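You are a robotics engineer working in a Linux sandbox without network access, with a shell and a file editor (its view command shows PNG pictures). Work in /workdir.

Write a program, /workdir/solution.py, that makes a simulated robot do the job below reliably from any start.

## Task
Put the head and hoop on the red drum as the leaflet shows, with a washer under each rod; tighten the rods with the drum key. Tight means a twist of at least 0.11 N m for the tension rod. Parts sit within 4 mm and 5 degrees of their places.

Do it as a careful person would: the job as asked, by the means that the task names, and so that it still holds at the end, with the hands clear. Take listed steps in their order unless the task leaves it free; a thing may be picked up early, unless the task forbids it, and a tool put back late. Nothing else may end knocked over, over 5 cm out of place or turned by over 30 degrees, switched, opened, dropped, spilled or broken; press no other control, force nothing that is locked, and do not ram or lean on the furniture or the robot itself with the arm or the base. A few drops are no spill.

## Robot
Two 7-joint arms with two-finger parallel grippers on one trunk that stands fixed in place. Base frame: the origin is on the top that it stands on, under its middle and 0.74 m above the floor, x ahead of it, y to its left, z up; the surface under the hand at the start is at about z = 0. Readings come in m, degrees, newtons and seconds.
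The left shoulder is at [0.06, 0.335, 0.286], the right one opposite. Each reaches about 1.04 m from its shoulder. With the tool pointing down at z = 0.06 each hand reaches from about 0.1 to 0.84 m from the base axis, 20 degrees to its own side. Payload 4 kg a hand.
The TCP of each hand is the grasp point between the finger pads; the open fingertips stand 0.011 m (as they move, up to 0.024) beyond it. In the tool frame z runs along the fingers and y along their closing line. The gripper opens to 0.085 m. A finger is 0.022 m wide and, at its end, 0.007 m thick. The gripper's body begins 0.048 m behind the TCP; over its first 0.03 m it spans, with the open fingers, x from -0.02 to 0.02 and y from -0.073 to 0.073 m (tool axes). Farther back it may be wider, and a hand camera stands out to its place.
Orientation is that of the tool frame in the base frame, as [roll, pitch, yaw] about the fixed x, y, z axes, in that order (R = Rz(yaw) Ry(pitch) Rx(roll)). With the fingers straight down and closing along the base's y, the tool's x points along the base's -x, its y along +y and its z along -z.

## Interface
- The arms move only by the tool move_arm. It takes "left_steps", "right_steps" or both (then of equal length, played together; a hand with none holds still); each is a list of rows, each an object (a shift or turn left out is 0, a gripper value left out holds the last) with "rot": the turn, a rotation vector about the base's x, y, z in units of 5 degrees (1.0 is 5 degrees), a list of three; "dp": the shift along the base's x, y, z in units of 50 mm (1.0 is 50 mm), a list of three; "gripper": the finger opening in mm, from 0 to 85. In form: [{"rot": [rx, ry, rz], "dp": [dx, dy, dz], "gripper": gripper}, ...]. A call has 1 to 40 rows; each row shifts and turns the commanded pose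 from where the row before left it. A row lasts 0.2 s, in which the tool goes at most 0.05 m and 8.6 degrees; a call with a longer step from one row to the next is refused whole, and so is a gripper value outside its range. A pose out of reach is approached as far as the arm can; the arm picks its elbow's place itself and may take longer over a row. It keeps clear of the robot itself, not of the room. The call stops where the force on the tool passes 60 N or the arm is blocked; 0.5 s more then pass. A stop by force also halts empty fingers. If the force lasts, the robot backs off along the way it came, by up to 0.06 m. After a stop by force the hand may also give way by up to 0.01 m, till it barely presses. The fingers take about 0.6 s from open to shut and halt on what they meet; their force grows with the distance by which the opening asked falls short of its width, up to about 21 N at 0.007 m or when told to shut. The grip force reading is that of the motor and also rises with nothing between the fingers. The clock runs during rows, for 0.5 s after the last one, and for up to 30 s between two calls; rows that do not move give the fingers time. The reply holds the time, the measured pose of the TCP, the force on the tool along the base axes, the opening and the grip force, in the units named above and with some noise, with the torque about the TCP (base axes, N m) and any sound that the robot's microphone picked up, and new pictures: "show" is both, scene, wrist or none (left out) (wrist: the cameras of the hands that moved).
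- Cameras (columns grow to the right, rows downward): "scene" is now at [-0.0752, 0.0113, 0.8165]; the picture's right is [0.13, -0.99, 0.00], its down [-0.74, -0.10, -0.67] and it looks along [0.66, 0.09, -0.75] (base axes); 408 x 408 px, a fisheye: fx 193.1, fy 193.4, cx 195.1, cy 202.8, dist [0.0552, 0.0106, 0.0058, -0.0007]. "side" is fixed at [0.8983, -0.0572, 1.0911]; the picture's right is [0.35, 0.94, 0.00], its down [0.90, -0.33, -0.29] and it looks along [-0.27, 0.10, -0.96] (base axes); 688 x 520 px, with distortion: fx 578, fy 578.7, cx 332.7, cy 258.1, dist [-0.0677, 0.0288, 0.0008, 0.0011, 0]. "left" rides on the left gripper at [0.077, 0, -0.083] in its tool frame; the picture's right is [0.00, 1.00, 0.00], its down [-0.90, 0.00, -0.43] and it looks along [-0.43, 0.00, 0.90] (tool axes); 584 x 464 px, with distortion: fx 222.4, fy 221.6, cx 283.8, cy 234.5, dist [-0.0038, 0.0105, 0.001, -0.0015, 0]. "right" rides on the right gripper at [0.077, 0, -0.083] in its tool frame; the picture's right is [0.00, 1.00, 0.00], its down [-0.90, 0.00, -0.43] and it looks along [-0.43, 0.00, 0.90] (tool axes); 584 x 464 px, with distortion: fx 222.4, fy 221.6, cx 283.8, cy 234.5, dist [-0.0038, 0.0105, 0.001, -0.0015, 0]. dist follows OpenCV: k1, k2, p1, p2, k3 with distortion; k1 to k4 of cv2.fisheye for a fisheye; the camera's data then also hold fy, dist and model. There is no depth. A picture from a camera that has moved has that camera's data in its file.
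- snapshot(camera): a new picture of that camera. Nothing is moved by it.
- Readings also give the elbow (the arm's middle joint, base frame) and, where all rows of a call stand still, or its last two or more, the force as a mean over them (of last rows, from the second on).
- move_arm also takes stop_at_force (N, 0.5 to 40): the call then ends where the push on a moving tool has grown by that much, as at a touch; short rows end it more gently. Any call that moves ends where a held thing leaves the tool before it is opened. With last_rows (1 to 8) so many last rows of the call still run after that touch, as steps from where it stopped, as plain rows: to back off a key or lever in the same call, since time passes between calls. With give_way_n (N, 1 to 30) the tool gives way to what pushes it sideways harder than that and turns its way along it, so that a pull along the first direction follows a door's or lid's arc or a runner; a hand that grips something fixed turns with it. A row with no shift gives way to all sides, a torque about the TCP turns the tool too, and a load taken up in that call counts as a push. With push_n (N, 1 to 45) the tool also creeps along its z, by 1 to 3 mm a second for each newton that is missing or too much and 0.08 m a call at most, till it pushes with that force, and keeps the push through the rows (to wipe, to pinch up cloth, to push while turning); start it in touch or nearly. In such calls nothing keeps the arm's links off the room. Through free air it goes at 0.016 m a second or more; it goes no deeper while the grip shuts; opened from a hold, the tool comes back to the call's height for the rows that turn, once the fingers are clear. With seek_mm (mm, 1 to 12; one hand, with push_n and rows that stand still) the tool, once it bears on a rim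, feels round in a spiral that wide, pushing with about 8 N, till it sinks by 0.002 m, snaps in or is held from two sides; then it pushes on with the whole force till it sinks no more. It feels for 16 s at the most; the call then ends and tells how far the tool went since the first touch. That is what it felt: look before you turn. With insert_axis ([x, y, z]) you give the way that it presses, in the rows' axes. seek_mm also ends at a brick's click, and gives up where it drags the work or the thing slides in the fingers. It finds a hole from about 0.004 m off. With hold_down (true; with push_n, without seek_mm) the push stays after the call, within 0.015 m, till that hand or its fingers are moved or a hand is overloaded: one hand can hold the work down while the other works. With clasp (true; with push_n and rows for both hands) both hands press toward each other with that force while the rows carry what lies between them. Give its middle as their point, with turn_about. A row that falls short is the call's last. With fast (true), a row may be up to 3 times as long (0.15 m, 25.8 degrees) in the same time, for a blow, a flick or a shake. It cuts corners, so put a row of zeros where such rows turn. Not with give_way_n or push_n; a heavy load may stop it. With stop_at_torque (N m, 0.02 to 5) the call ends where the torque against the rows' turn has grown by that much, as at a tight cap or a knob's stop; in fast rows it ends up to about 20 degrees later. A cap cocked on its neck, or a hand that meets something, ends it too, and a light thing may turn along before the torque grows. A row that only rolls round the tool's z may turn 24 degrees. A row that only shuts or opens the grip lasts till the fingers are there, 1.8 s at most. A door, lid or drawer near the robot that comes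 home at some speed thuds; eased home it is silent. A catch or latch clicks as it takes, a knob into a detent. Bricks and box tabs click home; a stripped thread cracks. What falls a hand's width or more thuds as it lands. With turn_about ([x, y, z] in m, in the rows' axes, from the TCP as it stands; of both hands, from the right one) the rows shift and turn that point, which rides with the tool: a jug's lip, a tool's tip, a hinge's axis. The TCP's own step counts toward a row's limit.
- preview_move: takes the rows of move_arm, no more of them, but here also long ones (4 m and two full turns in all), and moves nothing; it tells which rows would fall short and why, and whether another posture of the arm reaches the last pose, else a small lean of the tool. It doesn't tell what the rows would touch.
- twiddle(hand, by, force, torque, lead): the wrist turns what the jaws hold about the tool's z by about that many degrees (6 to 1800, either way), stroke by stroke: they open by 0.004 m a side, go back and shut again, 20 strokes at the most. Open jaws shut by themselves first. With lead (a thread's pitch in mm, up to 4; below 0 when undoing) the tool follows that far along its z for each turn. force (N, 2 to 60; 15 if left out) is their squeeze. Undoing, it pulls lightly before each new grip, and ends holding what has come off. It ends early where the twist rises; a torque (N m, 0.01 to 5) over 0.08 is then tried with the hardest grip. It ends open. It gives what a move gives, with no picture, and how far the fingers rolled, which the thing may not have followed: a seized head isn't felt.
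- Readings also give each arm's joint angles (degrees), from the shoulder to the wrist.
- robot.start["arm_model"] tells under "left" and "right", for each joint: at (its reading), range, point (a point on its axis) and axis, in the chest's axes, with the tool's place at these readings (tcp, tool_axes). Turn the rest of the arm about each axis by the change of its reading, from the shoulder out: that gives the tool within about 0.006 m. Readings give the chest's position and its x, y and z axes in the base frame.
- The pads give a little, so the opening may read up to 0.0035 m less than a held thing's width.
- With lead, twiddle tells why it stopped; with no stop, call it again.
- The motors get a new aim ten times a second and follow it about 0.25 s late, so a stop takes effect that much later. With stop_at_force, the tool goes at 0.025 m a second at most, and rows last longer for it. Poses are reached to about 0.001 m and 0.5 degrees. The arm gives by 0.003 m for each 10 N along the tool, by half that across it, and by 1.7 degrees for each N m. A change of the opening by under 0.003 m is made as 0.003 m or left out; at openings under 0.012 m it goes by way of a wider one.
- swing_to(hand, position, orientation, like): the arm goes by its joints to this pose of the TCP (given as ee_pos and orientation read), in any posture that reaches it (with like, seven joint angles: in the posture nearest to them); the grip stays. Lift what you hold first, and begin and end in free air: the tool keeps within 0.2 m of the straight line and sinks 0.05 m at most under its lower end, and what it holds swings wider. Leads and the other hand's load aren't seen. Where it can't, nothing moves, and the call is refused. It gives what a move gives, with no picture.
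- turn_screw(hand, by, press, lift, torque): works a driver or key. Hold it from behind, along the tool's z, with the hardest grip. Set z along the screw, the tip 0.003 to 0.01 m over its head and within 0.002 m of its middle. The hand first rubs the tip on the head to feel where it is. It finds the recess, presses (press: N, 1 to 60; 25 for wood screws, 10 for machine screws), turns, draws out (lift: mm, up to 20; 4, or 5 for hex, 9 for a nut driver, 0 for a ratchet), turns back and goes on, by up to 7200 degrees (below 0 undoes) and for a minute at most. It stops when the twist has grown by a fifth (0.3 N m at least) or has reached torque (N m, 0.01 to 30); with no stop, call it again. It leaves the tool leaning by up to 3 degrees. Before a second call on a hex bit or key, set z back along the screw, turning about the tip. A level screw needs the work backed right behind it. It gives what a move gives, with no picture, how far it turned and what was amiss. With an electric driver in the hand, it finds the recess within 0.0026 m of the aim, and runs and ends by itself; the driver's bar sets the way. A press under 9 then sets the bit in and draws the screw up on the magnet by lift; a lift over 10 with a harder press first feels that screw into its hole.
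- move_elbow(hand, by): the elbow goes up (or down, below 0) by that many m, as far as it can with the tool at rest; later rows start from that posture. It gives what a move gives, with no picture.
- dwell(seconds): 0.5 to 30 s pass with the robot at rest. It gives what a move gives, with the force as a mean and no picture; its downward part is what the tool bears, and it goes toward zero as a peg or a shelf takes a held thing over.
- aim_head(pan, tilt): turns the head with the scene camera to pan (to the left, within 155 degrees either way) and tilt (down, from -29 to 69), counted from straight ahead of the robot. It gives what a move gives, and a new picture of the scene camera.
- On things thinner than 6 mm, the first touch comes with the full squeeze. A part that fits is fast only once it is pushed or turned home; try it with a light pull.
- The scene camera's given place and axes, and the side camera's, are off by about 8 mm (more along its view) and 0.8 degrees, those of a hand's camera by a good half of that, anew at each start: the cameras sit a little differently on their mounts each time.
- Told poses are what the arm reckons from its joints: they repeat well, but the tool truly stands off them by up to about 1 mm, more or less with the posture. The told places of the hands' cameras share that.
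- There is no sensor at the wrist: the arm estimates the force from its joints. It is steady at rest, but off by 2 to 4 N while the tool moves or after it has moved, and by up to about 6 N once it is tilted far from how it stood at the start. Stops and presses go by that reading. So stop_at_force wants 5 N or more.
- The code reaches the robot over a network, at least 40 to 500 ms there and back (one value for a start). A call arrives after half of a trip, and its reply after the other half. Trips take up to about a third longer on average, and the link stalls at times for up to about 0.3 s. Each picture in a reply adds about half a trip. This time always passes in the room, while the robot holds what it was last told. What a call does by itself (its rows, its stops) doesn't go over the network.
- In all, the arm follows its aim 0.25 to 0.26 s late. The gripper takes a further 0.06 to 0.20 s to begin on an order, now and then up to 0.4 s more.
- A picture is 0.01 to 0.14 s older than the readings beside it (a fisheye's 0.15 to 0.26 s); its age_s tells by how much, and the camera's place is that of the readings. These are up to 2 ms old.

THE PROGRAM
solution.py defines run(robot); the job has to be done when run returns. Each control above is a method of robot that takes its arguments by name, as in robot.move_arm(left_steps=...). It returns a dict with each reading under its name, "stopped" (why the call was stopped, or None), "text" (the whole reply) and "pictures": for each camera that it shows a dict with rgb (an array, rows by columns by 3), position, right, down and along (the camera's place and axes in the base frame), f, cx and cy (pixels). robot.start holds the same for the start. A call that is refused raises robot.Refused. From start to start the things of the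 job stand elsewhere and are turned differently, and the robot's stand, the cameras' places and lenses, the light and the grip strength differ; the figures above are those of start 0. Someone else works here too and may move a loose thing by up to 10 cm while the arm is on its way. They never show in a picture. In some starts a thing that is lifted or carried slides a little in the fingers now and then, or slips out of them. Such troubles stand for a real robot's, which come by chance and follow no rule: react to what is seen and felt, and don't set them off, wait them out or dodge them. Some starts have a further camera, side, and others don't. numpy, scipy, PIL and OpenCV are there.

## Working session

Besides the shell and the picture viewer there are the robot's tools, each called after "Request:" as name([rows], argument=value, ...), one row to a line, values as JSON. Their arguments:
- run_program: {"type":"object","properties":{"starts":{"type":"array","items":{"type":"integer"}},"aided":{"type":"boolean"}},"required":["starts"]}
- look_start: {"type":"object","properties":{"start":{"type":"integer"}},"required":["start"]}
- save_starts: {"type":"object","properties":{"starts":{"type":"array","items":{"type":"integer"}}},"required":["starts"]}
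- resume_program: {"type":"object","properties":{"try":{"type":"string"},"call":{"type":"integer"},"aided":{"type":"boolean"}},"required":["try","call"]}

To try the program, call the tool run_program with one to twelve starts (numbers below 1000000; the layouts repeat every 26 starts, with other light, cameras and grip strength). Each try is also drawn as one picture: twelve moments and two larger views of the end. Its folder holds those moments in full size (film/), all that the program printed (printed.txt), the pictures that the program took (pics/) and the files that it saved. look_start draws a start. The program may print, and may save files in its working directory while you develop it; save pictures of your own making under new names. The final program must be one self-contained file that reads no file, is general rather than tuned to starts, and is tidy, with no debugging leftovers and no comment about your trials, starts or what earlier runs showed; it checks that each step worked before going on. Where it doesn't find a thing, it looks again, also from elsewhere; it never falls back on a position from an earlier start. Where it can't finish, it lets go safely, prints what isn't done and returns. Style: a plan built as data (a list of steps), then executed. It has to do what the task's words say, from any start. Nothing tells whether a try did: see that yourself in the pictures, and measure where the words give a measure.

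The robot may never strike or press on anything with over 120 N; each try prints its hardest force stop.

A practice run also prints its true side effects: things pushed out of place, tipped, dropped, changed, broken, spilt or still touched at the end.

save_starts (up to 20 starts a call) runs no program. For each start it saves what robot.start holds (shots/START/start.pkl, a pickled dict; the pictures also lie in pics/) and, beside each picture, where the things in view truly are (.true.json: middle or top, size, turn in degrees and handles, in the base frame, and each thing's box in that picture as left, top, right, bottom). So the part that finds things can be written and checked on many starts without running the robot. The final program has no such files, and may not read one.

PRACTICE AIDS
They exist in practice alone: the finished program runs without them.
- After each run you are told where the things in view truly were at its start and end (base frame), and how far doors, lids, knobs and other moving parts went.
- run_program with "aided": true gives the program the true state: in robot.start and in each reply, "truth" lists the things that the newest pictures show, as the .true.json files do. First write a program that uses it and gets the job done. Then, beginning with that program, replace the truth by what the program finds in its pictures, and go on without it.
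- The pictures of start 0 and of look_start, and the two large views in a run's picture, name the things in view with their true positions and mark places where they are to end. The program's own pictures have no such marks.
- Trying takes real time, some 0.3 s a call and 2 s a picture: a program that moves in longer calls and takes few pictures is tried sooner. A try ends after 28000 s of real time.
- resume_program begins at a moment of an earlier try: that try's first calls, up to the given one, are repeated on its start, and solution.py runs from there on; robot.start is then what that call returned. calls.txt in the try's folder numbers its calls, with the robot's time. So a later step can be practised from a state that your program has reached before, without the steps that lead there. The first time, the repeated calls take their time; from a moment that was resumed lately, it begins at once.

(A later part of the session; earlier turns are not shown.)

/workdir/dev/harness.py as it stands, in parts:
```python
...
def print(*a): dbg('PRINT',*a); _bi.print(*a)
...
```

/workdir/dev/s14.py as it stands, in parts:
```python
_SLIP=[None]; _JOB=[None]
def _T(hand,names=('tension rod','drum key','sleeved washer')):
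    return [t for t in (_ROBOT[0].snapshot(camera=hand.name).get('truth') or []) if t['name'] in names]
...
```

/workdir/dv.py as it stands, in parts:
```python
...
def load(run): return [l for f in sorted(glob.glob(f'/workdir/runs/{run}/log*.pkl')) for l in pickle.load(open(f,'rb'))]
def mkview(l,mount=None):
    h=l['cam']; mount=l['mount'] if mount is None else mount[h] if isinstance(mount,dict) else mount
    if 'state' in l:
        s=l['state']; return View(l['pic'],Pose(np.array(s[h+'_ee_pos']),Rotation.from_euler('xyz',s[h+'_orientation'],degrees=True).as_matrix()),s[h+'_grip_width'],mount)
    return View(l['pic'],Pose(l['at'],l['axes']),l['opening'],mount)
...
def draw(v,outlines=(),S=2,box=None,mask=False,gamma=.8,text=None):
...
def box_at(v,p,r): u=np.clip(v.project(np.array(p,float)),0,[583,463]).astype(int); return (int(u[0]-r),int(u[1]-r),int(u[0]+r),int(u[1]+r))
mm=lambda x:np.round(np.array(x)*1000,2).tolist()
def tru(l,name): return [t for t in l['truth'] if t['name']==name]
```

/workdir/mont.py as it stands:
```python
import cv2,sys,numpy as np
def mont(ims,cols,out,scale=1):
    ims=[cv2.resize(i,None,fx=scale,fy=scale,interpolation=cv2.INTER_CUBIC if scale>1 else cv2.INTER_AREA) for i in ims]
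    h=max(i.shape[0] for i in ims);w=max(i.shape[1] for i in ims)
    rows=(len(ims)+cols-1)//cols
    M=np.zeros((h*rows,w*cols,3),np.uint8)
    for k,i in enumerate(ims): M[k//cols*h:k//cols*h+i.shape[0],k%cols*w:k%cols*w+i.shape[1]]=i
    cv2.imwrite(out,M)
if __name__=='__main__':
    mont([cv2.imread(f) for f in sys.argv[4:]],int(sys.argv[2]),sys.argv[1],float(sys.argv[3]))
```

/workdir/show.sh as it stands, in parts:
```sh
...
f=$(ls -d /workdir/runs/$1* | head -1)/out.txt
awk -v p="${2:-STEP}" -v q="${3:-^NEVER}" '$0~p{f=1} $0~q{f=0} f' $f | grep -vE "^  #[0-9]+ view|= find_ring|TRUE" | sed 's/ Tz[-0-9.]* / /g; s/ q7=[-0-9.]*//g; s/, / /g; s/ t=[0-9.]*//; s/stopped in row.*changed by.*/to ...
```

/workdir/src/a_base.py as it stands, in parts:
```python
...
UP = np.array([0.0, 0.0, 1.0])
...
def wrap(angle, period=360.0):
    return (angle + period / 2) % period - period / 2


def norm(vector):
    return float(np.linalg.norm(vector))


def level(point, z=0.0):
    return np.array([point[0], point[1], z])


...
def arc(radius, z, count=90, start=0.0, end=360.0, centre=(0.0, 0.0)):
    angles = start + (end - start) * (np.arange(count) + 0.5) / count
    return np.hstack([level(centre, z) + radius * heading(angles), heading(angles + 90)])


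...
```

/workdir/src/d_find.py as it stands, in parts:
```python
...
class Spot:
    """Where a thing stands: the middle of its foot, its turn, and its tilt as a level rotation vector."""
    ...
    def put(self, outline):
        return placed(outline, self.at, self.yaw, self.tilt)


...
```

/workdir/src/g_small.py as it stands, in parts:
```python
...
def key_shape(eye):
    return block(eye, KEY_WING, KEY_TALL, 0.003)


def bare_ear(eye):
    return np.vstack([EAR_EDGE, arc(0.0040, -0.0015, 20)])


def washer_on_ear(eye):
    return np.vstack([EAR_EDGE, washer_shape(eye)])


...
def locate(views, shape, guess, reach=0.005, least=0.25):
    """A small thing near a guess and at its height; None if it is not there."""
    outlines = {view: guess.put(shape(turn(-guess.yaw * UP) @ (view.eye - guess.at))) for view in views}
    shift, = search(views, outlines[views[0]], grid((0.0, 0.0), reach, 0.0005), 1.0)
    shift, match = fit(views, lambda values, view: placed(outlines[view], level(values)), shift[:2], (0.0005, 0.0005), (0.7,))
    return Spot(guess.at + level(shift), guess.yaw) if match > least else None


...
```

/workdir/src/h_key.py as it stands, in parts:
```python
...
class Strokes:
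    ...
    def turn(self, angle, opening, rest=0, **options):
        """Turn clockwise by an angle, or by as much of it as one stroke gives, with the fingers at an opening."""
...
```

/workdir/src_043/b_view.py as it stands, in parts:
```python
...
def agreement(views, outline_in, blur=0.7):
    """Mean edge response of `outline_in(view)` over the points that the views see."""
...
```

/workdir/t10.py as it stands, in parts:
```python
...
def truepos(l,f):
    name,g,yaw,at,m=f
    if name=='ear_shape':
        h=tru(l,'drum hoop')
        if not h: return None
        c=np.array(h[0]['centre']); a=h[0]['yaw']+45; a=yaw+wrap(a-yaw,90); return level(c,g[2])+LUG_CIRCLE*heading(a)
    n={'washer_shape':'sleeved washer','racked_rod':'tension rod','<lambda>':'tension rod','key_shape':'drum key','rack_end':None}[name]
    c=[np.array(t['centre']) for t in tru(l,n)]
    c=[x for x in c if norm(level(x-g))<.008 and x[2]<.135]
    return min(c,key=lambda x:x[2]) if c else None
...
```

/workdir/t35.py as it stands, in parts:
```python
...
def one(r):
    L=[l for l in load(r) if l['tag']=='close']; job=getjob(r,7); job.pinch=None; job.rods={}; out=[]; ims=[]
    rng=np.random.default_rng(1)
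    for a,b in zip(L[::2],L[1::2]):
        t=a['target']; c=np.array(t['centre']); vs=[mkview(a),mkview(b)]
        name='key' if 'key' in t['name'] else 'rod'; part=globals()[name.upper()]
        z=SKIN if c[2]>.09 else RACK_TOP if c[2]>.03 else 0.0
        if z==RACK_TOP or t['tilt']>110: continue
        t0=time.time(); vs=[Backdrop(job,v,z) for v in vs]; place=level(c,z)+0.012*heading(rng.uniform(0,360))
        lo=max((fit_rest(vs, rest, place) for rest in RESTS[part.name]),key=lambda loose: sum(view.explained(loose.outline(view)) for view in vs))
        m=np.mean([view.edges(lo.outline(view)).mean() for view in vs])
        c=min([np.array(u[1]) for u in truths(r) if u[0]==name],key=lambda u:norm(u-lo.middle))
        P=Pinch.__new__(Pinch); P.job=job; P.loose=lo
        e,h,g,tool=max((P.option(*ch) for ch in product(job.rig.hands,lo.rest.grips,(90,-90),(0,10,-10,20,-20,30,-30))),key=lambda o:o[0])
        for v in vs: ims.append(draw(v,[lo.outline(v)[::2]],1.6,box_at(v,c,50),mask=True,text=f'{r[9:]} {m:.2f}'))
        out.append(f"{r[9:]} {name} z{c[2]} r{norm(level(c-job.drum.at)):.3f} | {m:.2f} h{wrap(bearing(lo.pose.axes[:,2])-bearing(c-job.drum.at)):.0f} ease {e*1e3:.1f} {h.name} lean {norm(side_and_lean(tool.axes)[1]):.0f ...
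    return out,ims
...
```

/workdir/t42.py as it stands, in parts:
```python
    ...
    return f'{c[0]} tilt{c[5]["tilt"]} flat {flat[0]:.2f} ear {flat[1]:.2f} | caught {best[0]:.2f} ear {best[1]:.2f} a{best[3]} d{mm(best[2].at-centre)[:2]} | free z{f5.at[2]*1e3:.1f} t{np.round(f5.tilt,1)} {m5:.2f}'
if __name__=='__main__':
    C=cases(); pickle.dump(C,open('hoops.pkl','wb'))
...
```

```bash
cd /workdir; cat > t43.py <<'E'
from dv import *
ims=[]
for r in sorted(glob.glob('runs/04[05]_start*')):
    r=r[5:]
    for i,l in enumerate(load(r)):
        for name,at,yaw,found,m in l.get('fits',[]):
            if name=='<lambda>' and l['opening']>0.02 and at[2]>0.1:
                T=[t for t in tru(l,'drum key') if norm(level(np.array(t['centre'])-at))<0.02]
                if T:
                    c=np.array(T[0]['centre']); ax=turn(-yaw*UP)
                    print(r,i,l['cam'][0],f'm{m:.2f}','guess err',np.round(mm(ax@level(at-c))[:2],1),'found err',np.round(mm(ax@level(found-c))[:2],1),f'dyaw {wrap(T[0]["yaw"]-yaw,180):.0f}')
                    if m<0.3:
                        v=mkview(l); sp=Spot(found,yaw); ims.append(draw(v,[sp.put(key_shape(turn(-yaw*UP)@(v.eye-found)))],2,box_at(v,found+0.02*UP,70),text=f'{r[9:]} {m:.2f}'))
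                else: print(r,i,'no key',f'm{m:.2f}')
mont(ims[:12],6,'v/a.png')
E
python3 t43.py
```

```text
040_start11 82 no key m0.27
040_start11 86 no key m0.29
040_start11 90 no key m0.30
040_start18 78 r m0.33 guess err [ 0.2 -0.1] found err [-0.3  0.4] dyaw 0
040_start18 84 no key m0.20
040_start18 85 no key m0.40
040_start18 89 no key m0.25
040_start18 90 no key m0.39
040_start18 94 no key m0.27
040_start9 82 r m0.35 guess err [-0.7  0.6] found err [ 1.1 -1.1] dyaw 1
040_start9 88 no key m0.30
040_start9 92 no key m0.24
040_start9 93 no key m0.45
040_start9 97 no key m0.24
040_start9 98 no key m0.45
045_start38 88 no key m0.24
045_start38 89 no key m0.36
045_start38 112 l m0.24 guess err [-0.5  0.6] found err [-0.2  0.2] dyaw -2
045_start38 113 l m0.32 guess err [-0.5  0.6] found err [-0.8  0.5] dyaw -2
045_start38 119 r m0.38 guess err [-0.2 -0.4] found err [ 0.2 -0.4] dyaw 0
045_start38 124 r m0.22 guess err [-0.2 -0.4] found err [-0.2 -1.2] dyaw -7
045_start38 125 r m0.16 guess err [-0.2 -0.4] found err [-5.1  5.2] dyaw -7
045_start38 142 r m0.27 guess err [-0.2 -0.4] found err [ 0.4 -1.2] dyaw -7
045_start38 148 l m0.40 guess err [-0.1 -0.8] found err [0.2 0.2] dyaw -0
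045_start39 153 no key m0.22
045_start39 154 no key m0.34
045_start39 177 l m0.28 guess err [-0.  -0.2] found err [ 0.1 -0.2] dyaw -0
045_start40 78 no key m0.22
045_start40 79 no key m0.26
045_start40 87 no key m0.17
045_start40 88 no key m0.40
045_start40 106 r m0.58 guess err [-0.1  0. ] found err [-0.6 -0. ] dyaw 0
045_start40 112 l m0.35 guess err [-0.7  0.3] found err [-0.2  0.6] dyaw -0
045_start41 99 l m0.46 guess err [-0.2  0.7] found err [0.3 0.2] dyaw 0
045_start41 104 no key m0.15
045_start41 105 no key m0.35
045_start41 119 no key m0.12
045_start41 120 no key m0.30
045_start41 134 no key m0.16
045_start41 135 no key m0.40
045_start42 83 no key m0.26
045_start42 106 r m0.37 guess err [-0.7  0.4] found err [-0.8  1.4] dyaw 0
045_start42 111 r m0.28 guess err [-0.7  0.4] found err [-0.4  1.8] dyaw -6
045_start42 114 l m0.49 guess err [-1.2  0.8] found err [-1.1  0.3] dyaw -0
045_start43 194 no key m0.18
045_start43 195 no key m0.28
045_start43 205 no key m0.16
045_start43 206 no key m0.32
045_start43 216 no key m0.19
045_start43 217 no key m0.26
045_start43 244 r m0.38 guess err [-0. -0.] found err [-0.1 -0.3] dyaw -0
045_start43 245 l m0.36 guess err [-0. -0.] found err [ 0.6 -0. ] dyaw -0
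045_start43 252 no key m0.21
045_start43 253 no key m0.32
045_start43 263 no key m0.25
045_start43 273 no key m0.21
045_start43 274 no key m0.34
045_start44 92 no key m0.25
045_start44 93 no key m0.31
045_start44 118 no key m0.13
045_start44 119 no key m0.44
045_start44 135 no key m0.22
045_start44 136 no key m0.45
045_start44 158 no key m0.23
045_start44 159 no key m0.33
045_start44 182 r m0.39 guess err [-0.6 -0.4] found err [ 0.3 -0.1] dyaw 0
045_start44 185 l m0.36 guess err [-0.2 -0.1] found err [0.4 0.2] dyaw 0
045_start45 94 no key m0.30
045_start45 102 no key m0.27
045_start45 114 l m0.36 guess err [0.4 0.1] found err [0.8 0.3] dyaw -1
045_start45 119 r m0.16 guess err [-5.4 -3.9] found err [-4.7 -4.7] dyaw -4
045_start45 120 r m0.28 guess err [-5.4 -3.9] found err [-5.7 -3.7] dyaw -4
045_start45 124 no key m0.20
045_start45 125 no key m0.38
045_start45 133 no key m0.24
045_start45 134 no key m0.40
045_start45 149 l m0.35 guess err [ 0.5 -0.3] found err [ 0.4 -0.2] dyaw -0
045_start46 97 l m0.48 guess err [-0.   0.5] found err [0.2 0.4] dyaw -0
045_start46 102 no key m0.22
045_start46 103 no key m0.36
045_start46 119 no key m0.22
045_start46 120 no key m0.38
045_start46 135 no key m0.22
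045_start46 136 no key m0.35
045_start47 118 no key m0.18
045_start47 119 no key m0.35
045_start47 132 no key m0.25
045_start47 133 no key m0.30
045_start47 154 r m0.37 guess err [-0.5  0.1] found err [-0.4 -0.2] dyaw 0
045_start47 155 l m0.28 guess err [-0.5  0.1] found err [ 0.2 -0.8] dyaw -0
045_start48 95 no key m0.22
045_start48 96 no key m0.38
045_start48 117 l m0.24 guess err [-0.1 -0.1] found err [2.3 0.7] dyaw -4
045_start48 118 l m0.22 guess err [-0.1 -0.1] found err [0.7 0.8] dyaw -4
045_start48 137 l m0.24 guess err [-0.1 -0.1] found err [2.  1.3] dyaw -4
045_start48 138 l m0.21 guess err [-0.1 -0.1] found err [0.3 0.5] dyaw -4
045_start48 153 l m0.22 guess err [-0.1 -0.1] found err [1.7 1.4] dyaw -4
045_start48 154 l m0.22 guess err [-0.1 -0.1] found err [0.3 0.6] dyaw -4
045_start49 147 no key m0.20
045_start49 148 no key m0.24
045_start49 156 no key m0.26
045_start49 167 r m0.34 guess err [-0.2 -0.7] found err [-0.4  0.1] dyaw 2
045_start49 174 r m0.22 guess err [-0.3 -0.7] found err [-0.9 -2.1] dyaw -5
045_start49 175 r m0.28 guess err [-0.3 -0.7] found err [-0.1 -0.2] dyaw -5
045_start49 178 l m0.45 guess err [-0.3  0.1] found err [0.  0.2] dyaw 0
```

```bash
cd /workdir; c(){ grep -v "= find_ring\| view " | sed 's/, / /g; s/ Tz[-0-9.]* / /g; s/ t=[0-9.]*//; s/; the commanded.*//; s/stopped in row//' | cut -c1-${1:-170}; }; echo "--46"; grep -B6 -A3 "key 1: a part slipped" runs/045_start46/out.txt | c; grep "IDENT\|PINCH" runs/045_start46/out.txt | c 150; echo "--44"; grep -B7 "key 1: a part slipped" runs/045_start44/out.txt | c; echo "--45"; grep -B4 "a part slipped" runs/045_start45/out.txt | c; echo "--40"; grep -B3 "refused" runs/045_start40/out.txt | c;
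```

```text
--46
STEP 16 key 1 real 935 robot 667.2
  #399 2 l [592.0 147.1 163.4] [-179.7 0.4 42.8] F[-0.3 1.3 0.8] w6.7 q7=-66.3 
  #400 1 l [592.1 147.1 163.4] [-179.6 0.4 42.7] F[-0.4 1.4 0.9] w6.7 q7=-66.3 
  #402 5 l [591.8 146.4 182.2] [-179.7 0.3 42.7] F[0.3 0.5 0.2] w6.7 q7=-66.2 
  #403 23 l [537.8 289.2 165.9] [145.3 0.2 0.1] F[0.7 1.2 1.2] w0.0 q7=17.8 >> heard: thud |  17 (left hand): the held thing left the tool
PRINT key 1: a part slipped from the fingers
  #404 1 l [537.8 289.3 165.8] [145.3 0.2 0.2] F[0.7 1.3 1.1] w18.1 q7=17.8 
  #405 3 l [537.9 289.4 190.8] [145.3 0.2 0.2] F[0.9 -0.8 0.2] w18.1 q7=16.5 
  #406 1 l [537.9 289.4 190.6] [145.3 0.2 0.2] F[0.9 -0.8 0.2] w23.9 q7=16.5 
--44
  #453 14 r [479.1 -52.5 226.9] [179.9 -25.7 -15.1] F[-1.1 0.4 0.1] w29.6 q7=-89.8 
  #455 12 r [450.5 -420.3 280.1] [179.9 0.1 -0.2] F[-0.3 1.1 0.3] w29.6 q7=6.4 
  #456 14 l [384.2 64.9 189.7] [180.0 0.0 -43.1] F[0.1 -0.1 0.1] w0.0 q7=-20.6 >> heard: thud |  12 (left hand): the held thing left the tool
PRINT key 1: a part slipped from the fingers
--
  #509 36 l [418.2 175.6 46.1] [179.9 0.0 137.6] F[1.0 -0.2 0.8] w28.9 q7=130.6 
  #510 4 l [419.0 175.1 33.7] [179.9 0.0 137.7] F[-1.9 0.4 0.1] w28.9 q7=130.2 
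  #511 4 l [419.4 175.2 26.0] [179.9 0.0 137.7] F[-0.2 0.0 1.4] w28.9 q7=129.8 
  #512 1 l [419.3 175.2 25.8] [179.9 0.0 137.7] F[-0.3 0.0 1.7] w16.4 q7=129.8 
  #513 3 l [419.7 175.9 55.8] [179.9 0.0 137.7] F[-0.7 0.8 -0.9] w16.4 q7=131.4 
PINCH left Grip(point=(0.02 0.0325) line=2 width=0.015 slant=0.0) lean 0 w16.4
  #514 40 l [419.5 175.7 132.9] [179.9 0.1 137.7] F[-0.3 -0.4 -0.2] w0.0 q7=135.8 >>  4 (left hand): the held thing left the tool
PRINT key 1: a part slipped from the fingers
--45
  #390 1 l [568.4 62.5 155.2] [-180.0 0.0 35.3] F[0.7 0.6 0.2] w7.2 q7=-66.0 
  #391 3 l [568.1 62.4 185.5] [-180.0 0.0 35.3] F[0.6 -0.2 -0.2] w7.2 q7=-65.8 
PINCH left Grip(point=(-0.008 0.0325) line=1 width=0.007 slant=0) lean 0 w7.2
  #392 14 l [551.8 50.3 209.8] [171.3 3.7 23.8] F[1.7 -0.8 -0.4] w0.0 q7=-51.5 >>  5 (left hand): the held thing left the tool
PRINT key 0: a part slipped from the fingers
--
  #505 4 r [415.2 69.1 176.8] [179.9 -0.2 63.8] F[-3.6 3.0 8.4] w24.4 q7=4.4 
  #506 3 r [417.9 67.6 177.8] [180.0 -0.6 63.8] F[-2.7 2.1 18.0] w18.8 q7=4.9 
  #507 3 r [421.1 61.1 172.2] [179.3 0.3 63.3] F[4.8 -4.6 20.5] w25.6 q7=4.4 
  #508 3 r [421.6 63.7 170.6] [178.9 -0.1 63.6] F[6.3 -3.7 9.4] w26.4 q7=4.2 >>  3 (right hand): the held thing left the tool
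PRINT key 2: a part slipped from the fingers
--
  #545 1 l [462.4 49.9 156.2] [-179.9 0.1 159.7] F[0.3 0.5 -1.3] w6.8 q7=129.6 
  #546 3 l [462.1 49.5 186.4] [-179.9 0.1 159.8] F[0.5 -1.4 -0.9] w6.8 q7=131.3 
PINCH left Grip(point=(-0.008 0.0325) line=1 width=0.007 slant=0) lean 0 w6.8
  #547 33 l [470.3 46.0 210.6] [-175.7 -0.6 -171.2] F[0.6 -0.1 -0.1] w0.0 q7=109.8 >>  6 (left hand): the held thing left the tool
PRINT key 2: a part slipped from the fingers
--40
  #473 5 r [385.5 -10.2 181.6] [180.0 0.2 -155.8] F[-1.4 0.1 -0.5] w6.6 q7=130.9 
  #474 40 r [479.0 29.4 251.7] [144.6 -5.6 -6.7] F[-1.1 -1.5 0.5] w6.6 q7=-46.7 >> right hand out of reach approached as far as the arm can: row 32 (row 32: joint 6 at it
PRINT key 3: the robot refused a move (row 1 steps farther than a row can; nothing moved)
```

```bash
cd /workdir; cat > t44.py <<'E'
from dv import *
import sys
L=load(sys.argv[1]); last=set()
for i,l in enumerate(L):
    if l['truth']:
        s={(tuple(t['centre']),t['tilt']) for t in tru(l,sys.argv[2]) if abs(t['centre'][0]-.694)>.003 and abs(t['centre'][0]-.644)>.002}
        new={x for x in s if all(norm(np.array(x[0])-y[0])>.0025 or abs(x[1]-y[1])>3 for y in last)}
        if new: print(i,l['tag'],l['n'],*new)
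        last|=new
E
python3 t44.py 045_start46 "sleeved washer"; grep -n "washer_on_ear\|washer_shape\|^STEP\|PRINT" runs/045_start46/out.txt | sed -n 8,48p | cut -c1-140
```

```text
39 put_washer 118 ((0.571, 0.135, 0.131), 0)
40 put_washer 120 ((0.589, 0.148, 0.132), 0)
41 put_washer 128 ((0.588, 0.148, 0.097), 0)
43 put_washer 138 ((0.431, 0.157, 0.132), 0)
44 put_washer 140 ((0.417, 0.174, 0.131), 0)
45 put_washer 148 ((0.417, 0.173, 0.097), 0)
47 put_washer 156 ((0.408, 0.015, 0.132), 0)
48 put_washer 158 ((0.39, 0.002, 0.132), 0)
49 put_washer 164 ((0.393, 0.002, 0.097), 0)
51 put_washer 172 ((0.549, -0.005, 0.131), 0)
52 put_washer 174 ((0.563, -0.023, 0.132), 0)
53 put_washer 184 ((0.564, -0.022, 0.097), 0)
73 put_rod 259 ((0.589, 0.148, 0.098), 8)
80 put_rod 286 ((0.391, 0.009, 0.097), 0) ((0.309, 0.257, 0.007), 90) ((0.561, -0.022, 0.097), 0) ((0.593, 0.147, 0.097), 0)
88 put_rod 344 ((0.391, 0.006, 0.097), 0)
154:STEP 7 washer 0 real 250 robot 196.3
158:   = washer_shape [693.7, -170.1, 30.0] d(rad,tan)=[1.2, -1.2] match 0.72 view 38
177:   = washer_shape [588.0, 147.4, 94.0] d(rad,tan)=[-0.3, -0.7] match 0.52 view 41
178:STEP 8 washer 1 real 289 robot 228.8
181:   = washer_shape [693.6, -132.2, 30.0] d(rad,tan)=[1.2, -1.3] match 0.70 view 42
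201:   = washer_shape [416.9, 172.5, 94.0] d(rad,tan)=[0.1, 0.7] match 0.51 view 45
202:STEP 9 washer 2 real 326 robot 258.7
205:   = washer_shape [693.7, -94.0, 30.0] d(rad,tan)=[1.3, -1.1] match 0.73 view 46
221:   = washer_shape [392.0, 1.9, 94.0] d(rad,tan)=[0.8, -0.3] match 0.56 view 49
222:STEP 10 washer 3 real 364 robot 288.0
225:   = washer_shape [694.0, -56.2, 30.0] d(rad,tan)=[1.7, -1.3] match 0.61 view 50
240:PRINT washer 3: forced slip
270:   = washer_shape [691.2, -53.7, 30.0] d(rad,tan)=[-1.1, 1.2] match 0.22 view 58
273:   = washer_shape [694.3, -58.0, 30.0] d(rad,tan)=[2.0, -3.2] match 0.21 view 59
277:   = washer_shape [563.7, -21.8, 94.0] d(rad,tan)=[0.0, 1.5] match 0.60 view 60
293:   = washer_shape [563.6, -22.6, 94.0] d(rad,tan)=[0.4, -0.1] match 0.61 view 63
294:STEP 11 rod 0 real 470 robot 371.1
305:PRINT rod 0: a part slipped from the fingers
345:   = washer_on_ear [587.7, 148.1, 94.0] d(rad,tan)=[0.2, 0.7] match 0.53 view 72
353:PRINT rod 0: forced slip
405:   = washer_on_ear [592.2, 146.8, 94.0] d(rad,tan)=[3.0, -3.0] match 0.67 view 81
417:STEP 12 rod 1 real 678 robot 509.1
429:   = washer_on_ear [422.6, 177.2, 94.0] d(rad,tan)=[0.4, -7.4] match 0.23 view 84
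441:STEP 13 rod 2 real 730 robot 542.6
453:   = washer_on_ear [391.3, 7.6, 94.0] d(rad,tan)=[-2.8, -5.0] match 0.35 view 87
466:STEP 14 rod 3 real 817 robot 581.3
478:   = washer_on_ear [559.8, -23.3, 94.0] d(rad,tan)=[-1.7, -3.5] match 0.49 view 90
492:STEP 15 key 0 real 881 robot 618.2
510:PRINT key 0: forced slip
539:STEP 16 key 1 real 935 robot 667.2
545:PRINT key 1: a part slipped from the fingers
621:PRINT key 1: a loose part is not in the fingers
684:PRINT key 1: the key was not found
748:PRINT key 1: the key was not found
755:PRINT Not done: 
```

```bash
cd /workdir; c(){ grep -v "= find_ring\| view [0-9]* [lr]" | sed 's/, / /g; s/ Tz[-0-9.]* / /g; s/ t=[0-9.]*//; s/; the commanded.*//; s/stopped in row//; s/ q7=[-0-9.]*//g' | cut -c1-${1:-170}; }; sed -n 376,440p runs/045_start46/out.txt | c; grep -h washer_on_ear runs/04[035]_*/out.txt | awk '{print $(NF-2)}' | sort -n | head -20 | tr '\n' ' '
```

```text
   = resting_hoop Spot([489.8 75.7 84.7],0.00,[0.0 0.0])
   = find_turn (37.01 0.1942)
   = with_ears Spot([489.8 75.7 84.7],37.01,[0.0 0.0])
  #268 16 r [692.3 -17.4 99.4] [-179.8 -10.2 -0.1] F[0.6 -1.9 1.4] w19.9 
   = racked_rod [693.6 -17.7 0.0] d(rad,tan)=[1.4 -0.8] match 0.29 view 78
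  #270 4 r [691.7 -17.8 84.6] [-179.9 -10.1 -0.1] F[-0.4 -0.4 -0.5] w19.9 
  #271 3 r [691.8 -17.8 84.6] [-179.8 -10.1 -0.1] F[0.7 0.4 0.3] w19.9 
  #272 4 r [691.6 -17.6 76.9] [-179.9 -10.1 -0.1] F[0.6 0.6 0.1] w19.9 
  #273 1 r [691.6 -17.6 76.9] [-179.9 -10.1 -0.1] F[0.6 0.6 0.1] w0.0 
  #274 1 r [691.6 -17.5 76.9] [-179.9 -10.1 -0.1] F[0.5 0.4 0.1] w19.9 
  #275 3 r [691.6 -17.9 98.6] [-179.8 -10.1 -0.1] F[1.4 -0.8 -1.6] w19.9 
  #276 19 r [449.0 -419.6 279.4] [-179.6 -0.1 -0.2] F[-0.3 0.1 0.8] w19.9 
  #277 13 l [587.1 146.8 161.7] [180.0 -10.0 36.3] F[0.7 -0.2 0.5] w19.9 
   = rod_shape [591.9 146.5 63.0] d(rad,tan)=[2.2 -3.5] match 0.37 view 79
  #279 4 l [590.6 145.7 148.6] [180.0 -10.0 36.3] F[0.6 0.4 0.2] w19.9 
  #280 5 l [590.9 146.2 139.3] [-179.9 -10.0 36.3] F[0.6 -0.2 0.8] w19.9 
  #281 1 l [590.8 146.0 140.2] [179.9 -10.0 36.3] F[-0.4 -0.1 2.7] w5.7 >> heard: thud
  #282 3 l [592.2 144.9 140.1] [-179.9 -10.0 36.3] F[-1.1 1.3 4.2] w5.7 
  #283 3 l [589.6 147.5 140.0] [179.8 -10.0 36.3] F[0.1 -0.3 3.6] w5.7 
  #284 1 l [590.3 146.3 140.0] [-179.8 -10.0 36.3] F[-0.8 1.3 2.6] w5.3 
  #285 7 l [569.4 133.6 204.3] [-179.9 -10.0 36.3] F[0.2 -0.2 -0.2] w5.3 
  #287 3 l [587.0 147.4 204.5] [180.0 -10.0 36.3] F[0.5 -0.5 0.9] w5.3 
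   = washer_on_ear [592.2 146.8 94.0] d(rad,tan)=[3.0 -3.0] match 0.67 view 81
  #289 4 l [591.3 145.6 186.0] [-179.9 -10.0 36.3] F[-0.2 -0.2 0.1] w5.3 
  #290 19 l [591.9 145.5 150.2] [-179.9 -10.0 36.3] F[-0.8 -0.3 0.9] w5.3 
  #291 3 l [589.5 145.7 146.0] [-179.9 -10.0 36.3] F[0.4 0.2 -0.1] w5.3 
  #292 3 l [589.7 147.0 145.8] [180.0 -10.0 36.3] F[0.0 0.2 -0.4] w5.3 
  #293 3 l [589.9 146.8 145.7] [-179.9 -10.0 36.3] F[0.1 -0.1 0.3] w5.3 
  #294 6 l [590.0 146.6 137.6] [-179.9 -10.0 36.3] F[-0.4 1.5 4.5] w5.3 
  #295 3 l [590.1 146.5 137.6] [-179.7 -10.0 36.3] F[-2.4 3.3 5.7] w5.3 
  #296 3 l [590.0 146.7 137.5] [179.9 -10.1 36.2] F[2.9 -0.9 3.7] w5.3 
  #297 1 l [590.0 146.6 137.5] [-180.0 -10.1 36.3] F[1.1 0.5 4.5] w5.3 
  #298 1 l [590.0 146.5 136.4] [-180.0 -10.1 36.3] F[1.2 0.1 1.1] w16.0 
  #299 3 l [589.3 145.9 166.5] [-180.0 -10.0 36.3] F[0.9 -0.3 0.9] w16.0 
STEP 12 rod 1 real 678 robot 509.1
  #300 16 l [690.6 21.4 99.9] [180.0 -10.1 0.2] F[0.1 0.6 1.3] w19.9 
   = racked_rod [693.4 20.0 0.0] d(rad,tan)=[1.3 -1.1] match 0.42 view 82
  #302 4 l [692.3 20.3 84.4] [180.0 -10.1 0.2] F[0.3 0.1 0.7] w19.9 
  #303 4 l [692.2 20.0 77.5] [180.0 -10.1 0.2] F[-0.1 0.5 0.9] w19.9 
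  #304 1 l [692.2 19.9 77.6] [180.0 -10.1 0.2] F[0.0 0.4 1.1] w5.3 
  #305 8 l [692.1 19.5 121.5] [180.0 -10.1 0.2] F[0.5 0.6 0.7] w5.3 
  #306 25 l [430.0 154.1 205.6] [-179.8 -10.1 126.2] F[0.9 0.4 1.9] w5.3 
  #308 3 l [417.3 171.8 206.1] [-179.8 -10.1 126.2] F[-0.4 0.7 0.6] w5.3 
   = washer_on_ear [422.6 177.2 94.0] d(rad,tan)=[0.4 -7.4] match 0.23 view 84
  #310 4 l [423.8 177.0 186.0] [179.9 -9.9 126.2] F[0.6 0.9 0.8] w5.3 
  #311 3 l [422.5 175.8 186.6] [179.9 -10.0 126.2] F[0.3 0.4 0.3] w5.3 
  #312 3 l [423.8 176.7 186.4] [179.9 -10.0 126.2] F[0.0 0.3 0.6] w5.3 
  #313 19 l [423.4 176.4 150.3] [179.9 -10.0 126.2] F[-0.2 -0.6 0.8] w5.3 
  #314 3 l [421.7 175.4 146.6] [179.9 -10.0 126.2] F[-0.4 0.2 -0.4] w5.3 
  #315 6 l [422.1 175.1 137.2] [179.9 -10.0 126.3] F[0.6 1.0 3.3] w5.3 
  #316 3 l [422.1 175.2 137.2] [180.0 -10.0 126.2] F[-1.7 -0.5 4.5] w5.3 
  #317 3 l [422.0 175.1 137.2] [179.7 -9.9 126.3] F[3.6 2.1 3.5] w5.3 
  #318 1 l [422.0 175.2 137.2] [179.9 -9.9 126.2] F[0.4 0.8 4.2] w5.3 
  #319 1 l [422.1 175.2 135.9] [179.9 -9.9 126.2] F[-0.2 0.7 1.6] w16.0 
  #320 3 l [421.7 175.5 166.4] [179.8 -9.9 126.2] F[0.2 0.2 0.9] w16.0 
0.22 0.23 0.24 0.26 0.27 0.29 0.30 0.31 0.31 0.32 0.32 0.32 0.33 0.33 0.33 0.34 0.34 0.35 0.35 0.35 
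```

```bash
cd /workdir; cat > t45.py <<'E'
from dv import *
from multiprocessing import Pool
def one(r):
    out=[]; L=load(r)
    for i,l in enumerate(L):
        for name,at,yaw,found,m in l.get('fits',[]):
            if name in('washer_on_ear','bare_ear'):
                vs=[mkview(x) for x in L[i-1:i+1]]
                T=[t for t in tru(l,'sleeved washer') if norm(level(np.array(t['centre'])-at))<0.012 and t['centre'][2]<.11]
                sp=Spot(found,yaw)
                sh=lambda s:agreement(vs,lambda v:sp.put(s(turn(-yaw*UP)@(v.eye-found))))
                err=np.round(mm(level(found-np.array(T[0]['centre'])))[:2],1) if T else None
                out.append((name,bool(T),round(m,2),round(sh(washer_shape),2),round(sh(washer_on_ear),2),round(sh(bare_ear),2),r,i,err,np.round(mm((found-at)@turn(yaw*UP))[:2],1)))
    return out
if __name__=='__main__':
    R=[x for o in Pool(2).map(one,[r[5:] for r in sorted(glob.glob('runs/04[035]_start*'))]) for x in o]
    P=sorted([x for x in R if x[0]=='washer_on_ear'],key=lambda x:x[3])
    print(len(P))
    for x in P[:16]: print(*x[1:])
    print('median',np.median([x[3] for x in P]))
    B=[x for x in R if x[0]=='bare_ear']
    print('bare: washer-shape match pct',np.percentile([x[3] for x in B],[0,50,90,99,100]),'own',np.percentile([x[2] for x in B],[0,5,50]))
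    print('present: washer_on_ear - bare_ear',np.percentile([x[4]-x[5] for x in P if x[1]],[0,2,10,50]), 'absent',np.percentile([x[4]-x[5] for x in B],[50,98,100]))
E
python3 t45.py
```

```text
109
False 0.23 0.11 0.23 0.43 045_start46 84 None [ 0.4 -7.4]
True 0.24 0.16 0.24 0.26 045_start41 89 [-0.9  0.5] [0.7 0.2]
True 0.26 0.17 0.26 0.27 045_start38 69 [ 1.  -0.1] [2.2 0.2]
True 0.22 0.17 0.22 0.25 045_start41 82 [-1.1  0.8] [ 0.8 -0.1]
True 0.27 0.2 0.27 0.28 043_start27 104 [-0.1  0.2] [ 0.4 -0.4]
True 0.33 0.2 0.33 0.37 045_start47 99 [0.3 1. ] [ 1.2 -0.3]
True 0.3 0.21 0.3 0.32 045_start45 75 [ 0.2 -0.2] [-0.2 -0.1]
True 0.29 0.21 0.29 0.28 045_start49 126 [-0.3 -0.4] [0.4 0.3]
True 0.32 0.23 0.32 0.33 040_start13 62 [ 0.5 -0.1] [1.1 1. ]
True 0.34 0.23 0.34 0.35 040_start21 62 [-1.  -0.8] [1.  0.6]
True 0.33 0.23 0.33 0.35 040_start9 74 [0.1 0.1] [-0.9 -0.6]
True 0.31 0.24 0.31 0.3 045_start40 69 [0.2 0.2] [ 0.1 -0.4]
True 0.32 0.25 0.32 0.37 040_start9 71 [ 0.2 -0.1] [ 0.  -1.8]
True 0.32 0.26 0.32 0.29 045_start48 77 [ 0.1 -0.5] [-0.4 -2.2]
True 0.31 0.27 0.31 0.27 040_start11 72 [ 0.1 -1.6] [1.1 1.3]
True 0.35 0.27 0.35 0.31 040_start13 59 [ 0.5 -0.8] [-0.9 -0.7]
median 0.45
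bare: washer-shape match pct [-0.04  0.03  0.1   0.14  0.14] own [0.07   0.3215 0.44  ]
present: washer_on_ear - bare_ear [-0.05   -0.0286  0.      0.1   ] absent [-0.29   -0.1386 -0.07  ]
```

```bash
cd /workdir; cat > t46.py <<'E'
from dv import *
from multiprocessing import Pool
HOLE=arc(0.0040,-0.0015,20)
def one(r):
    out=[]; L=load(r)
    for i,l in enumerate(L):
        for name,at,yaw,found,m in l.get('fits',[]):
            if name in('washer_on_ear','bare_ear'):
                vs=[mkview(x) for x in L[i-1:i+1]]
                T=[t for t in tru(l,'sleeved washer') if norm(level(np.array(t['centre'])-at))<0.012 and t['centre'][2]<.11]
                sp=locate(vs,washer_on_ear,Spot(at,yaw),0.004,-1)
                sh=lambda s:agreement(vs,lambda v:sp.put(s(turn(-yaw*UP)@(v.eye-sp.at))))
                out.append((bool(T),round(sh(washer_shape)-sh(lambda e:HOLE),2),round(sh(washer_shape),2),round(sh(washer_on_ear),2),round(sh(washer_on_ear)-sh(bare_ear),2),r,i))
    return out
if __name__=='__main__':
    R=[x for o in Pool(2).map(one,[r[5:] for r in sorted(glob.glob('runs/04[035]_start*'))]) for x in o]
    for k in (1,2,3,4):
        print(k,'present',np.percentile([x[k] for x in R if x[0]],[0,1,3,10,50]),'absent',np.percentile([x[k] for x in R if not x[0]],[50,90,99,100]))
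    ims=[]
    for r,i in (('045_start41',82),('045_start38',69),('043_start27',104),('045_start46',84)):
        L=load(r); _,at,yaw,found,m=L[i]['fits'][0]
        for l in L[i-1:i+1]:
            v=mkview(l); sp=Spot(found,yaw); ims.append(draw(v,[],4,box_at(v,found,30),text=r[9:])); ims.append(draw(v,[sp.put(washer_on_ear(turn(-yaw*UP)@(v.eye-found)))],4,box_at(v,found,30)))
    mont(ims,4,'v/a.png')
E
python3 t46.py
```

```text
1 present [0.02   0.0349 0.16   0.204  0.37  ] absent [-0.13    0.3     0.4068  0.44  ]
2 present [0.16  0.17  0.2   0.247 0.45 ] absent [0.11 0.23 0.29 0.3 ]
3 present [0.22   0.2414 0.2742 0.327  0.46  ] absent [0.19   0.25   0.2956 0.32  ]
4 present [-0.05   -0.0486 -0.02    0.007   0.1   ] absent [-0.11  0.13  0.18  0.18]
```

View /workdir/v/a.png

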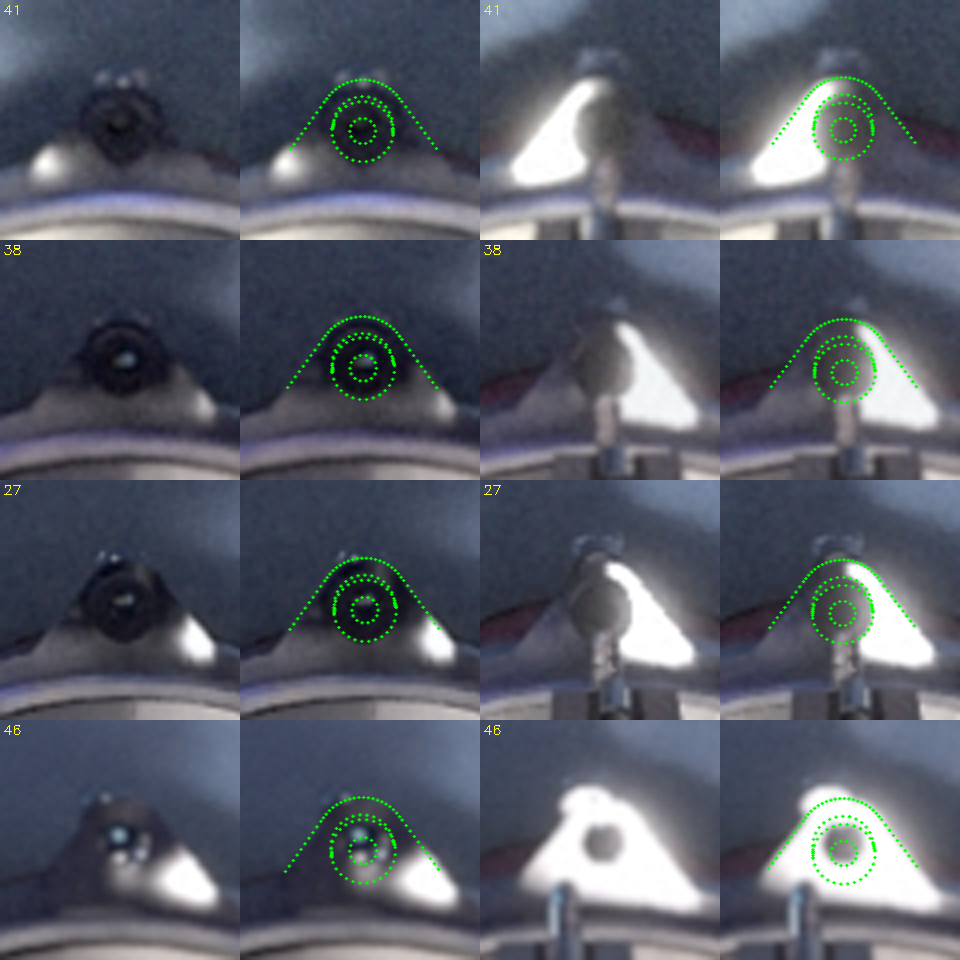

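```bash
cd /workdir; grep -H "^IDENT" runs/045_start*/out.txt | sed 's/runs.045_start//; s/.out.txt:IDENT//; s/, / /g' | awk '{m=$7+0; t=($0~/true \[\(/); if ((m>0.4 && !t) || (t && m<0.7)) print}' | cut -c1-170; python3 t44.py 045_start43 "drum key" | tail -8;  python3 t44.py 045_start46 "drum key" | tail -3; grep -n "^IDENT" runs/045_start43/out.txt | tail -7 | cut -c1-150
```

```text
43 rod at [633.2 7.5 0.0] 0.64 (87 0 0) [634.9 3.8 4.0] h26 true [('rod' [0.635 0.005 0.004] -153.0 87)] view 82 6s
43 rod at [637.3 6.2 0.0] 0.68 (87 0 0) [632.3 13.7 4.0] h34 true [('rod' [0.633 0.014 0.004] -145.0 87)] view 158 5s
43 key at [497.0 -47.0 101.5] 0.48 (0 53 0) [497.4 -44.0 118.0] h-170 true [] view 199 5s
43 key at [500.0 -47.1 101.5] 0.48 (0 53 0) [491.8 -46.5 118.0] h179 true [] view 210 5s
43 key at [499.8 -46.3 101.5] 0.45 (0 53 0) [490.2 -46.2 118.0] h5 true [] view 221 5s
43 key at [500.2 -45.2 101.5] 0.49 (0 53 0) [490.4 -45.6 118.0] h8 true [] view 257 5s
43 key at [499.6 -45.8 101.5] 0.49 (0 53 0) [489.9 -45.7 118.0] h7 true [] view 267 5s
43 key at [498.4 -46.0 101.5] 0.50 (0 53 0) [491.1 -45.5 118.0] h180 true [] view 278 5s
45 key at [577.1 71.1 101.5] 0.60 (0 53 0) [572.0 65.4 118.0] h-145 true [('key' [0.585 0.074 0.122] -136.0 0)] view 98 6s
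45 key at [450.7 55.2 101.5] 0.59 (0 53 0) [457.5 51.6 118.0] h-20 true [('key' [0.447 0.056 0.125] -20.0 90)] view 129 5s
46 key at [306.6 258.6 0.0] 0.64 (0 0 0) [306.3 257.6 20.0] h42 true [] view 115 4s
46 key at [307.3 259.3 0.0] 0.41 (0 53 0) [316.2 266.4 16.5] h43 true [] view 130 4s
46 key at [307.8 258.2 0.0] 0.42 (0 53 0) [317.1 265.6 16.5] h37 true [] view 146 5s
47 rod at [727.3 -51.7 0.0] 0.57 (87 0 0) [730.9 -35.6 4.0] h-9 true [('rod' [0.73 -0.035 0.004] 167.0 87)] view 91 6s
190 _visit 652 ((0.533, 0.131, 0.007), 99)
232 retrieve 801 ((0.489, -0.053, 0.113), 111)
235 _visit 824 ((0.501, 0.001, 0.28), 1)
236 _visit 827 ((0.34, -0.164, 0.158), 1)
237 _visit 837 ((0.394, -0.12, 0.132), 1)
238 _visit 840 ((0.511, -0.182, 0.157), 1)
239 _visit 854 ((0.565, -0.137, 0.132), 0)
248 _visit 890 ((0.691, -0.079, 0.037), 99)
93 _visit 374 ((0.535, 0.106, 0.157), 0)
94 _visit 388 ((0.591, 0.146, 0.132), 0)
99 _visit 410 ((0.533, 0.43, 0.007), 99)
1054:IDENT key at [499.8, -46.3, 101.5] 0.45 (0, 53, 0) [490.2, -46.2, 118.0] h5 true [] view 221 5s
1059:IDENT key at [405.8, -22.3, 101.5] 0.11 (99, 0, 0) [434.6, -29.1, 108.8] h79 true [] view 223 4s
1077:IDENT key at [533.0, 128.2, 0.0] 0.91 (99, 0, 0) [533.3, 131.4, 7.3] h-180 true [('key', [0.533, 0.131, 0.007], -179.0, 99)] view 231 5s
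1095:IDENT key at [491.8, -49.8, 101.5] 0.87 (99, 0, 0) [487.7, -51.6, 108.8] h-1 true [('key', [0.489, -0.053, 0.113], -1.0, 111)] view 234 5s
1255:IDENT key at [500.2, -45.2, 101.5] 0.49 (0, 53, 0) [490.4, -45.6, 118.0] h8 true [] view 257 5s
1316:IDENT key at [499.6, -45.8, 101.5] 0.49 (0, 53, 0) [489.9, -45.7, 118.0] h7 true [] view 267 5s
1377:IDENT key at [498.4, -46.0, 101.5] 0.50 (0, 53, 0) [491.1, -45.5, 118.0] h180 true [] view 278 5s
```

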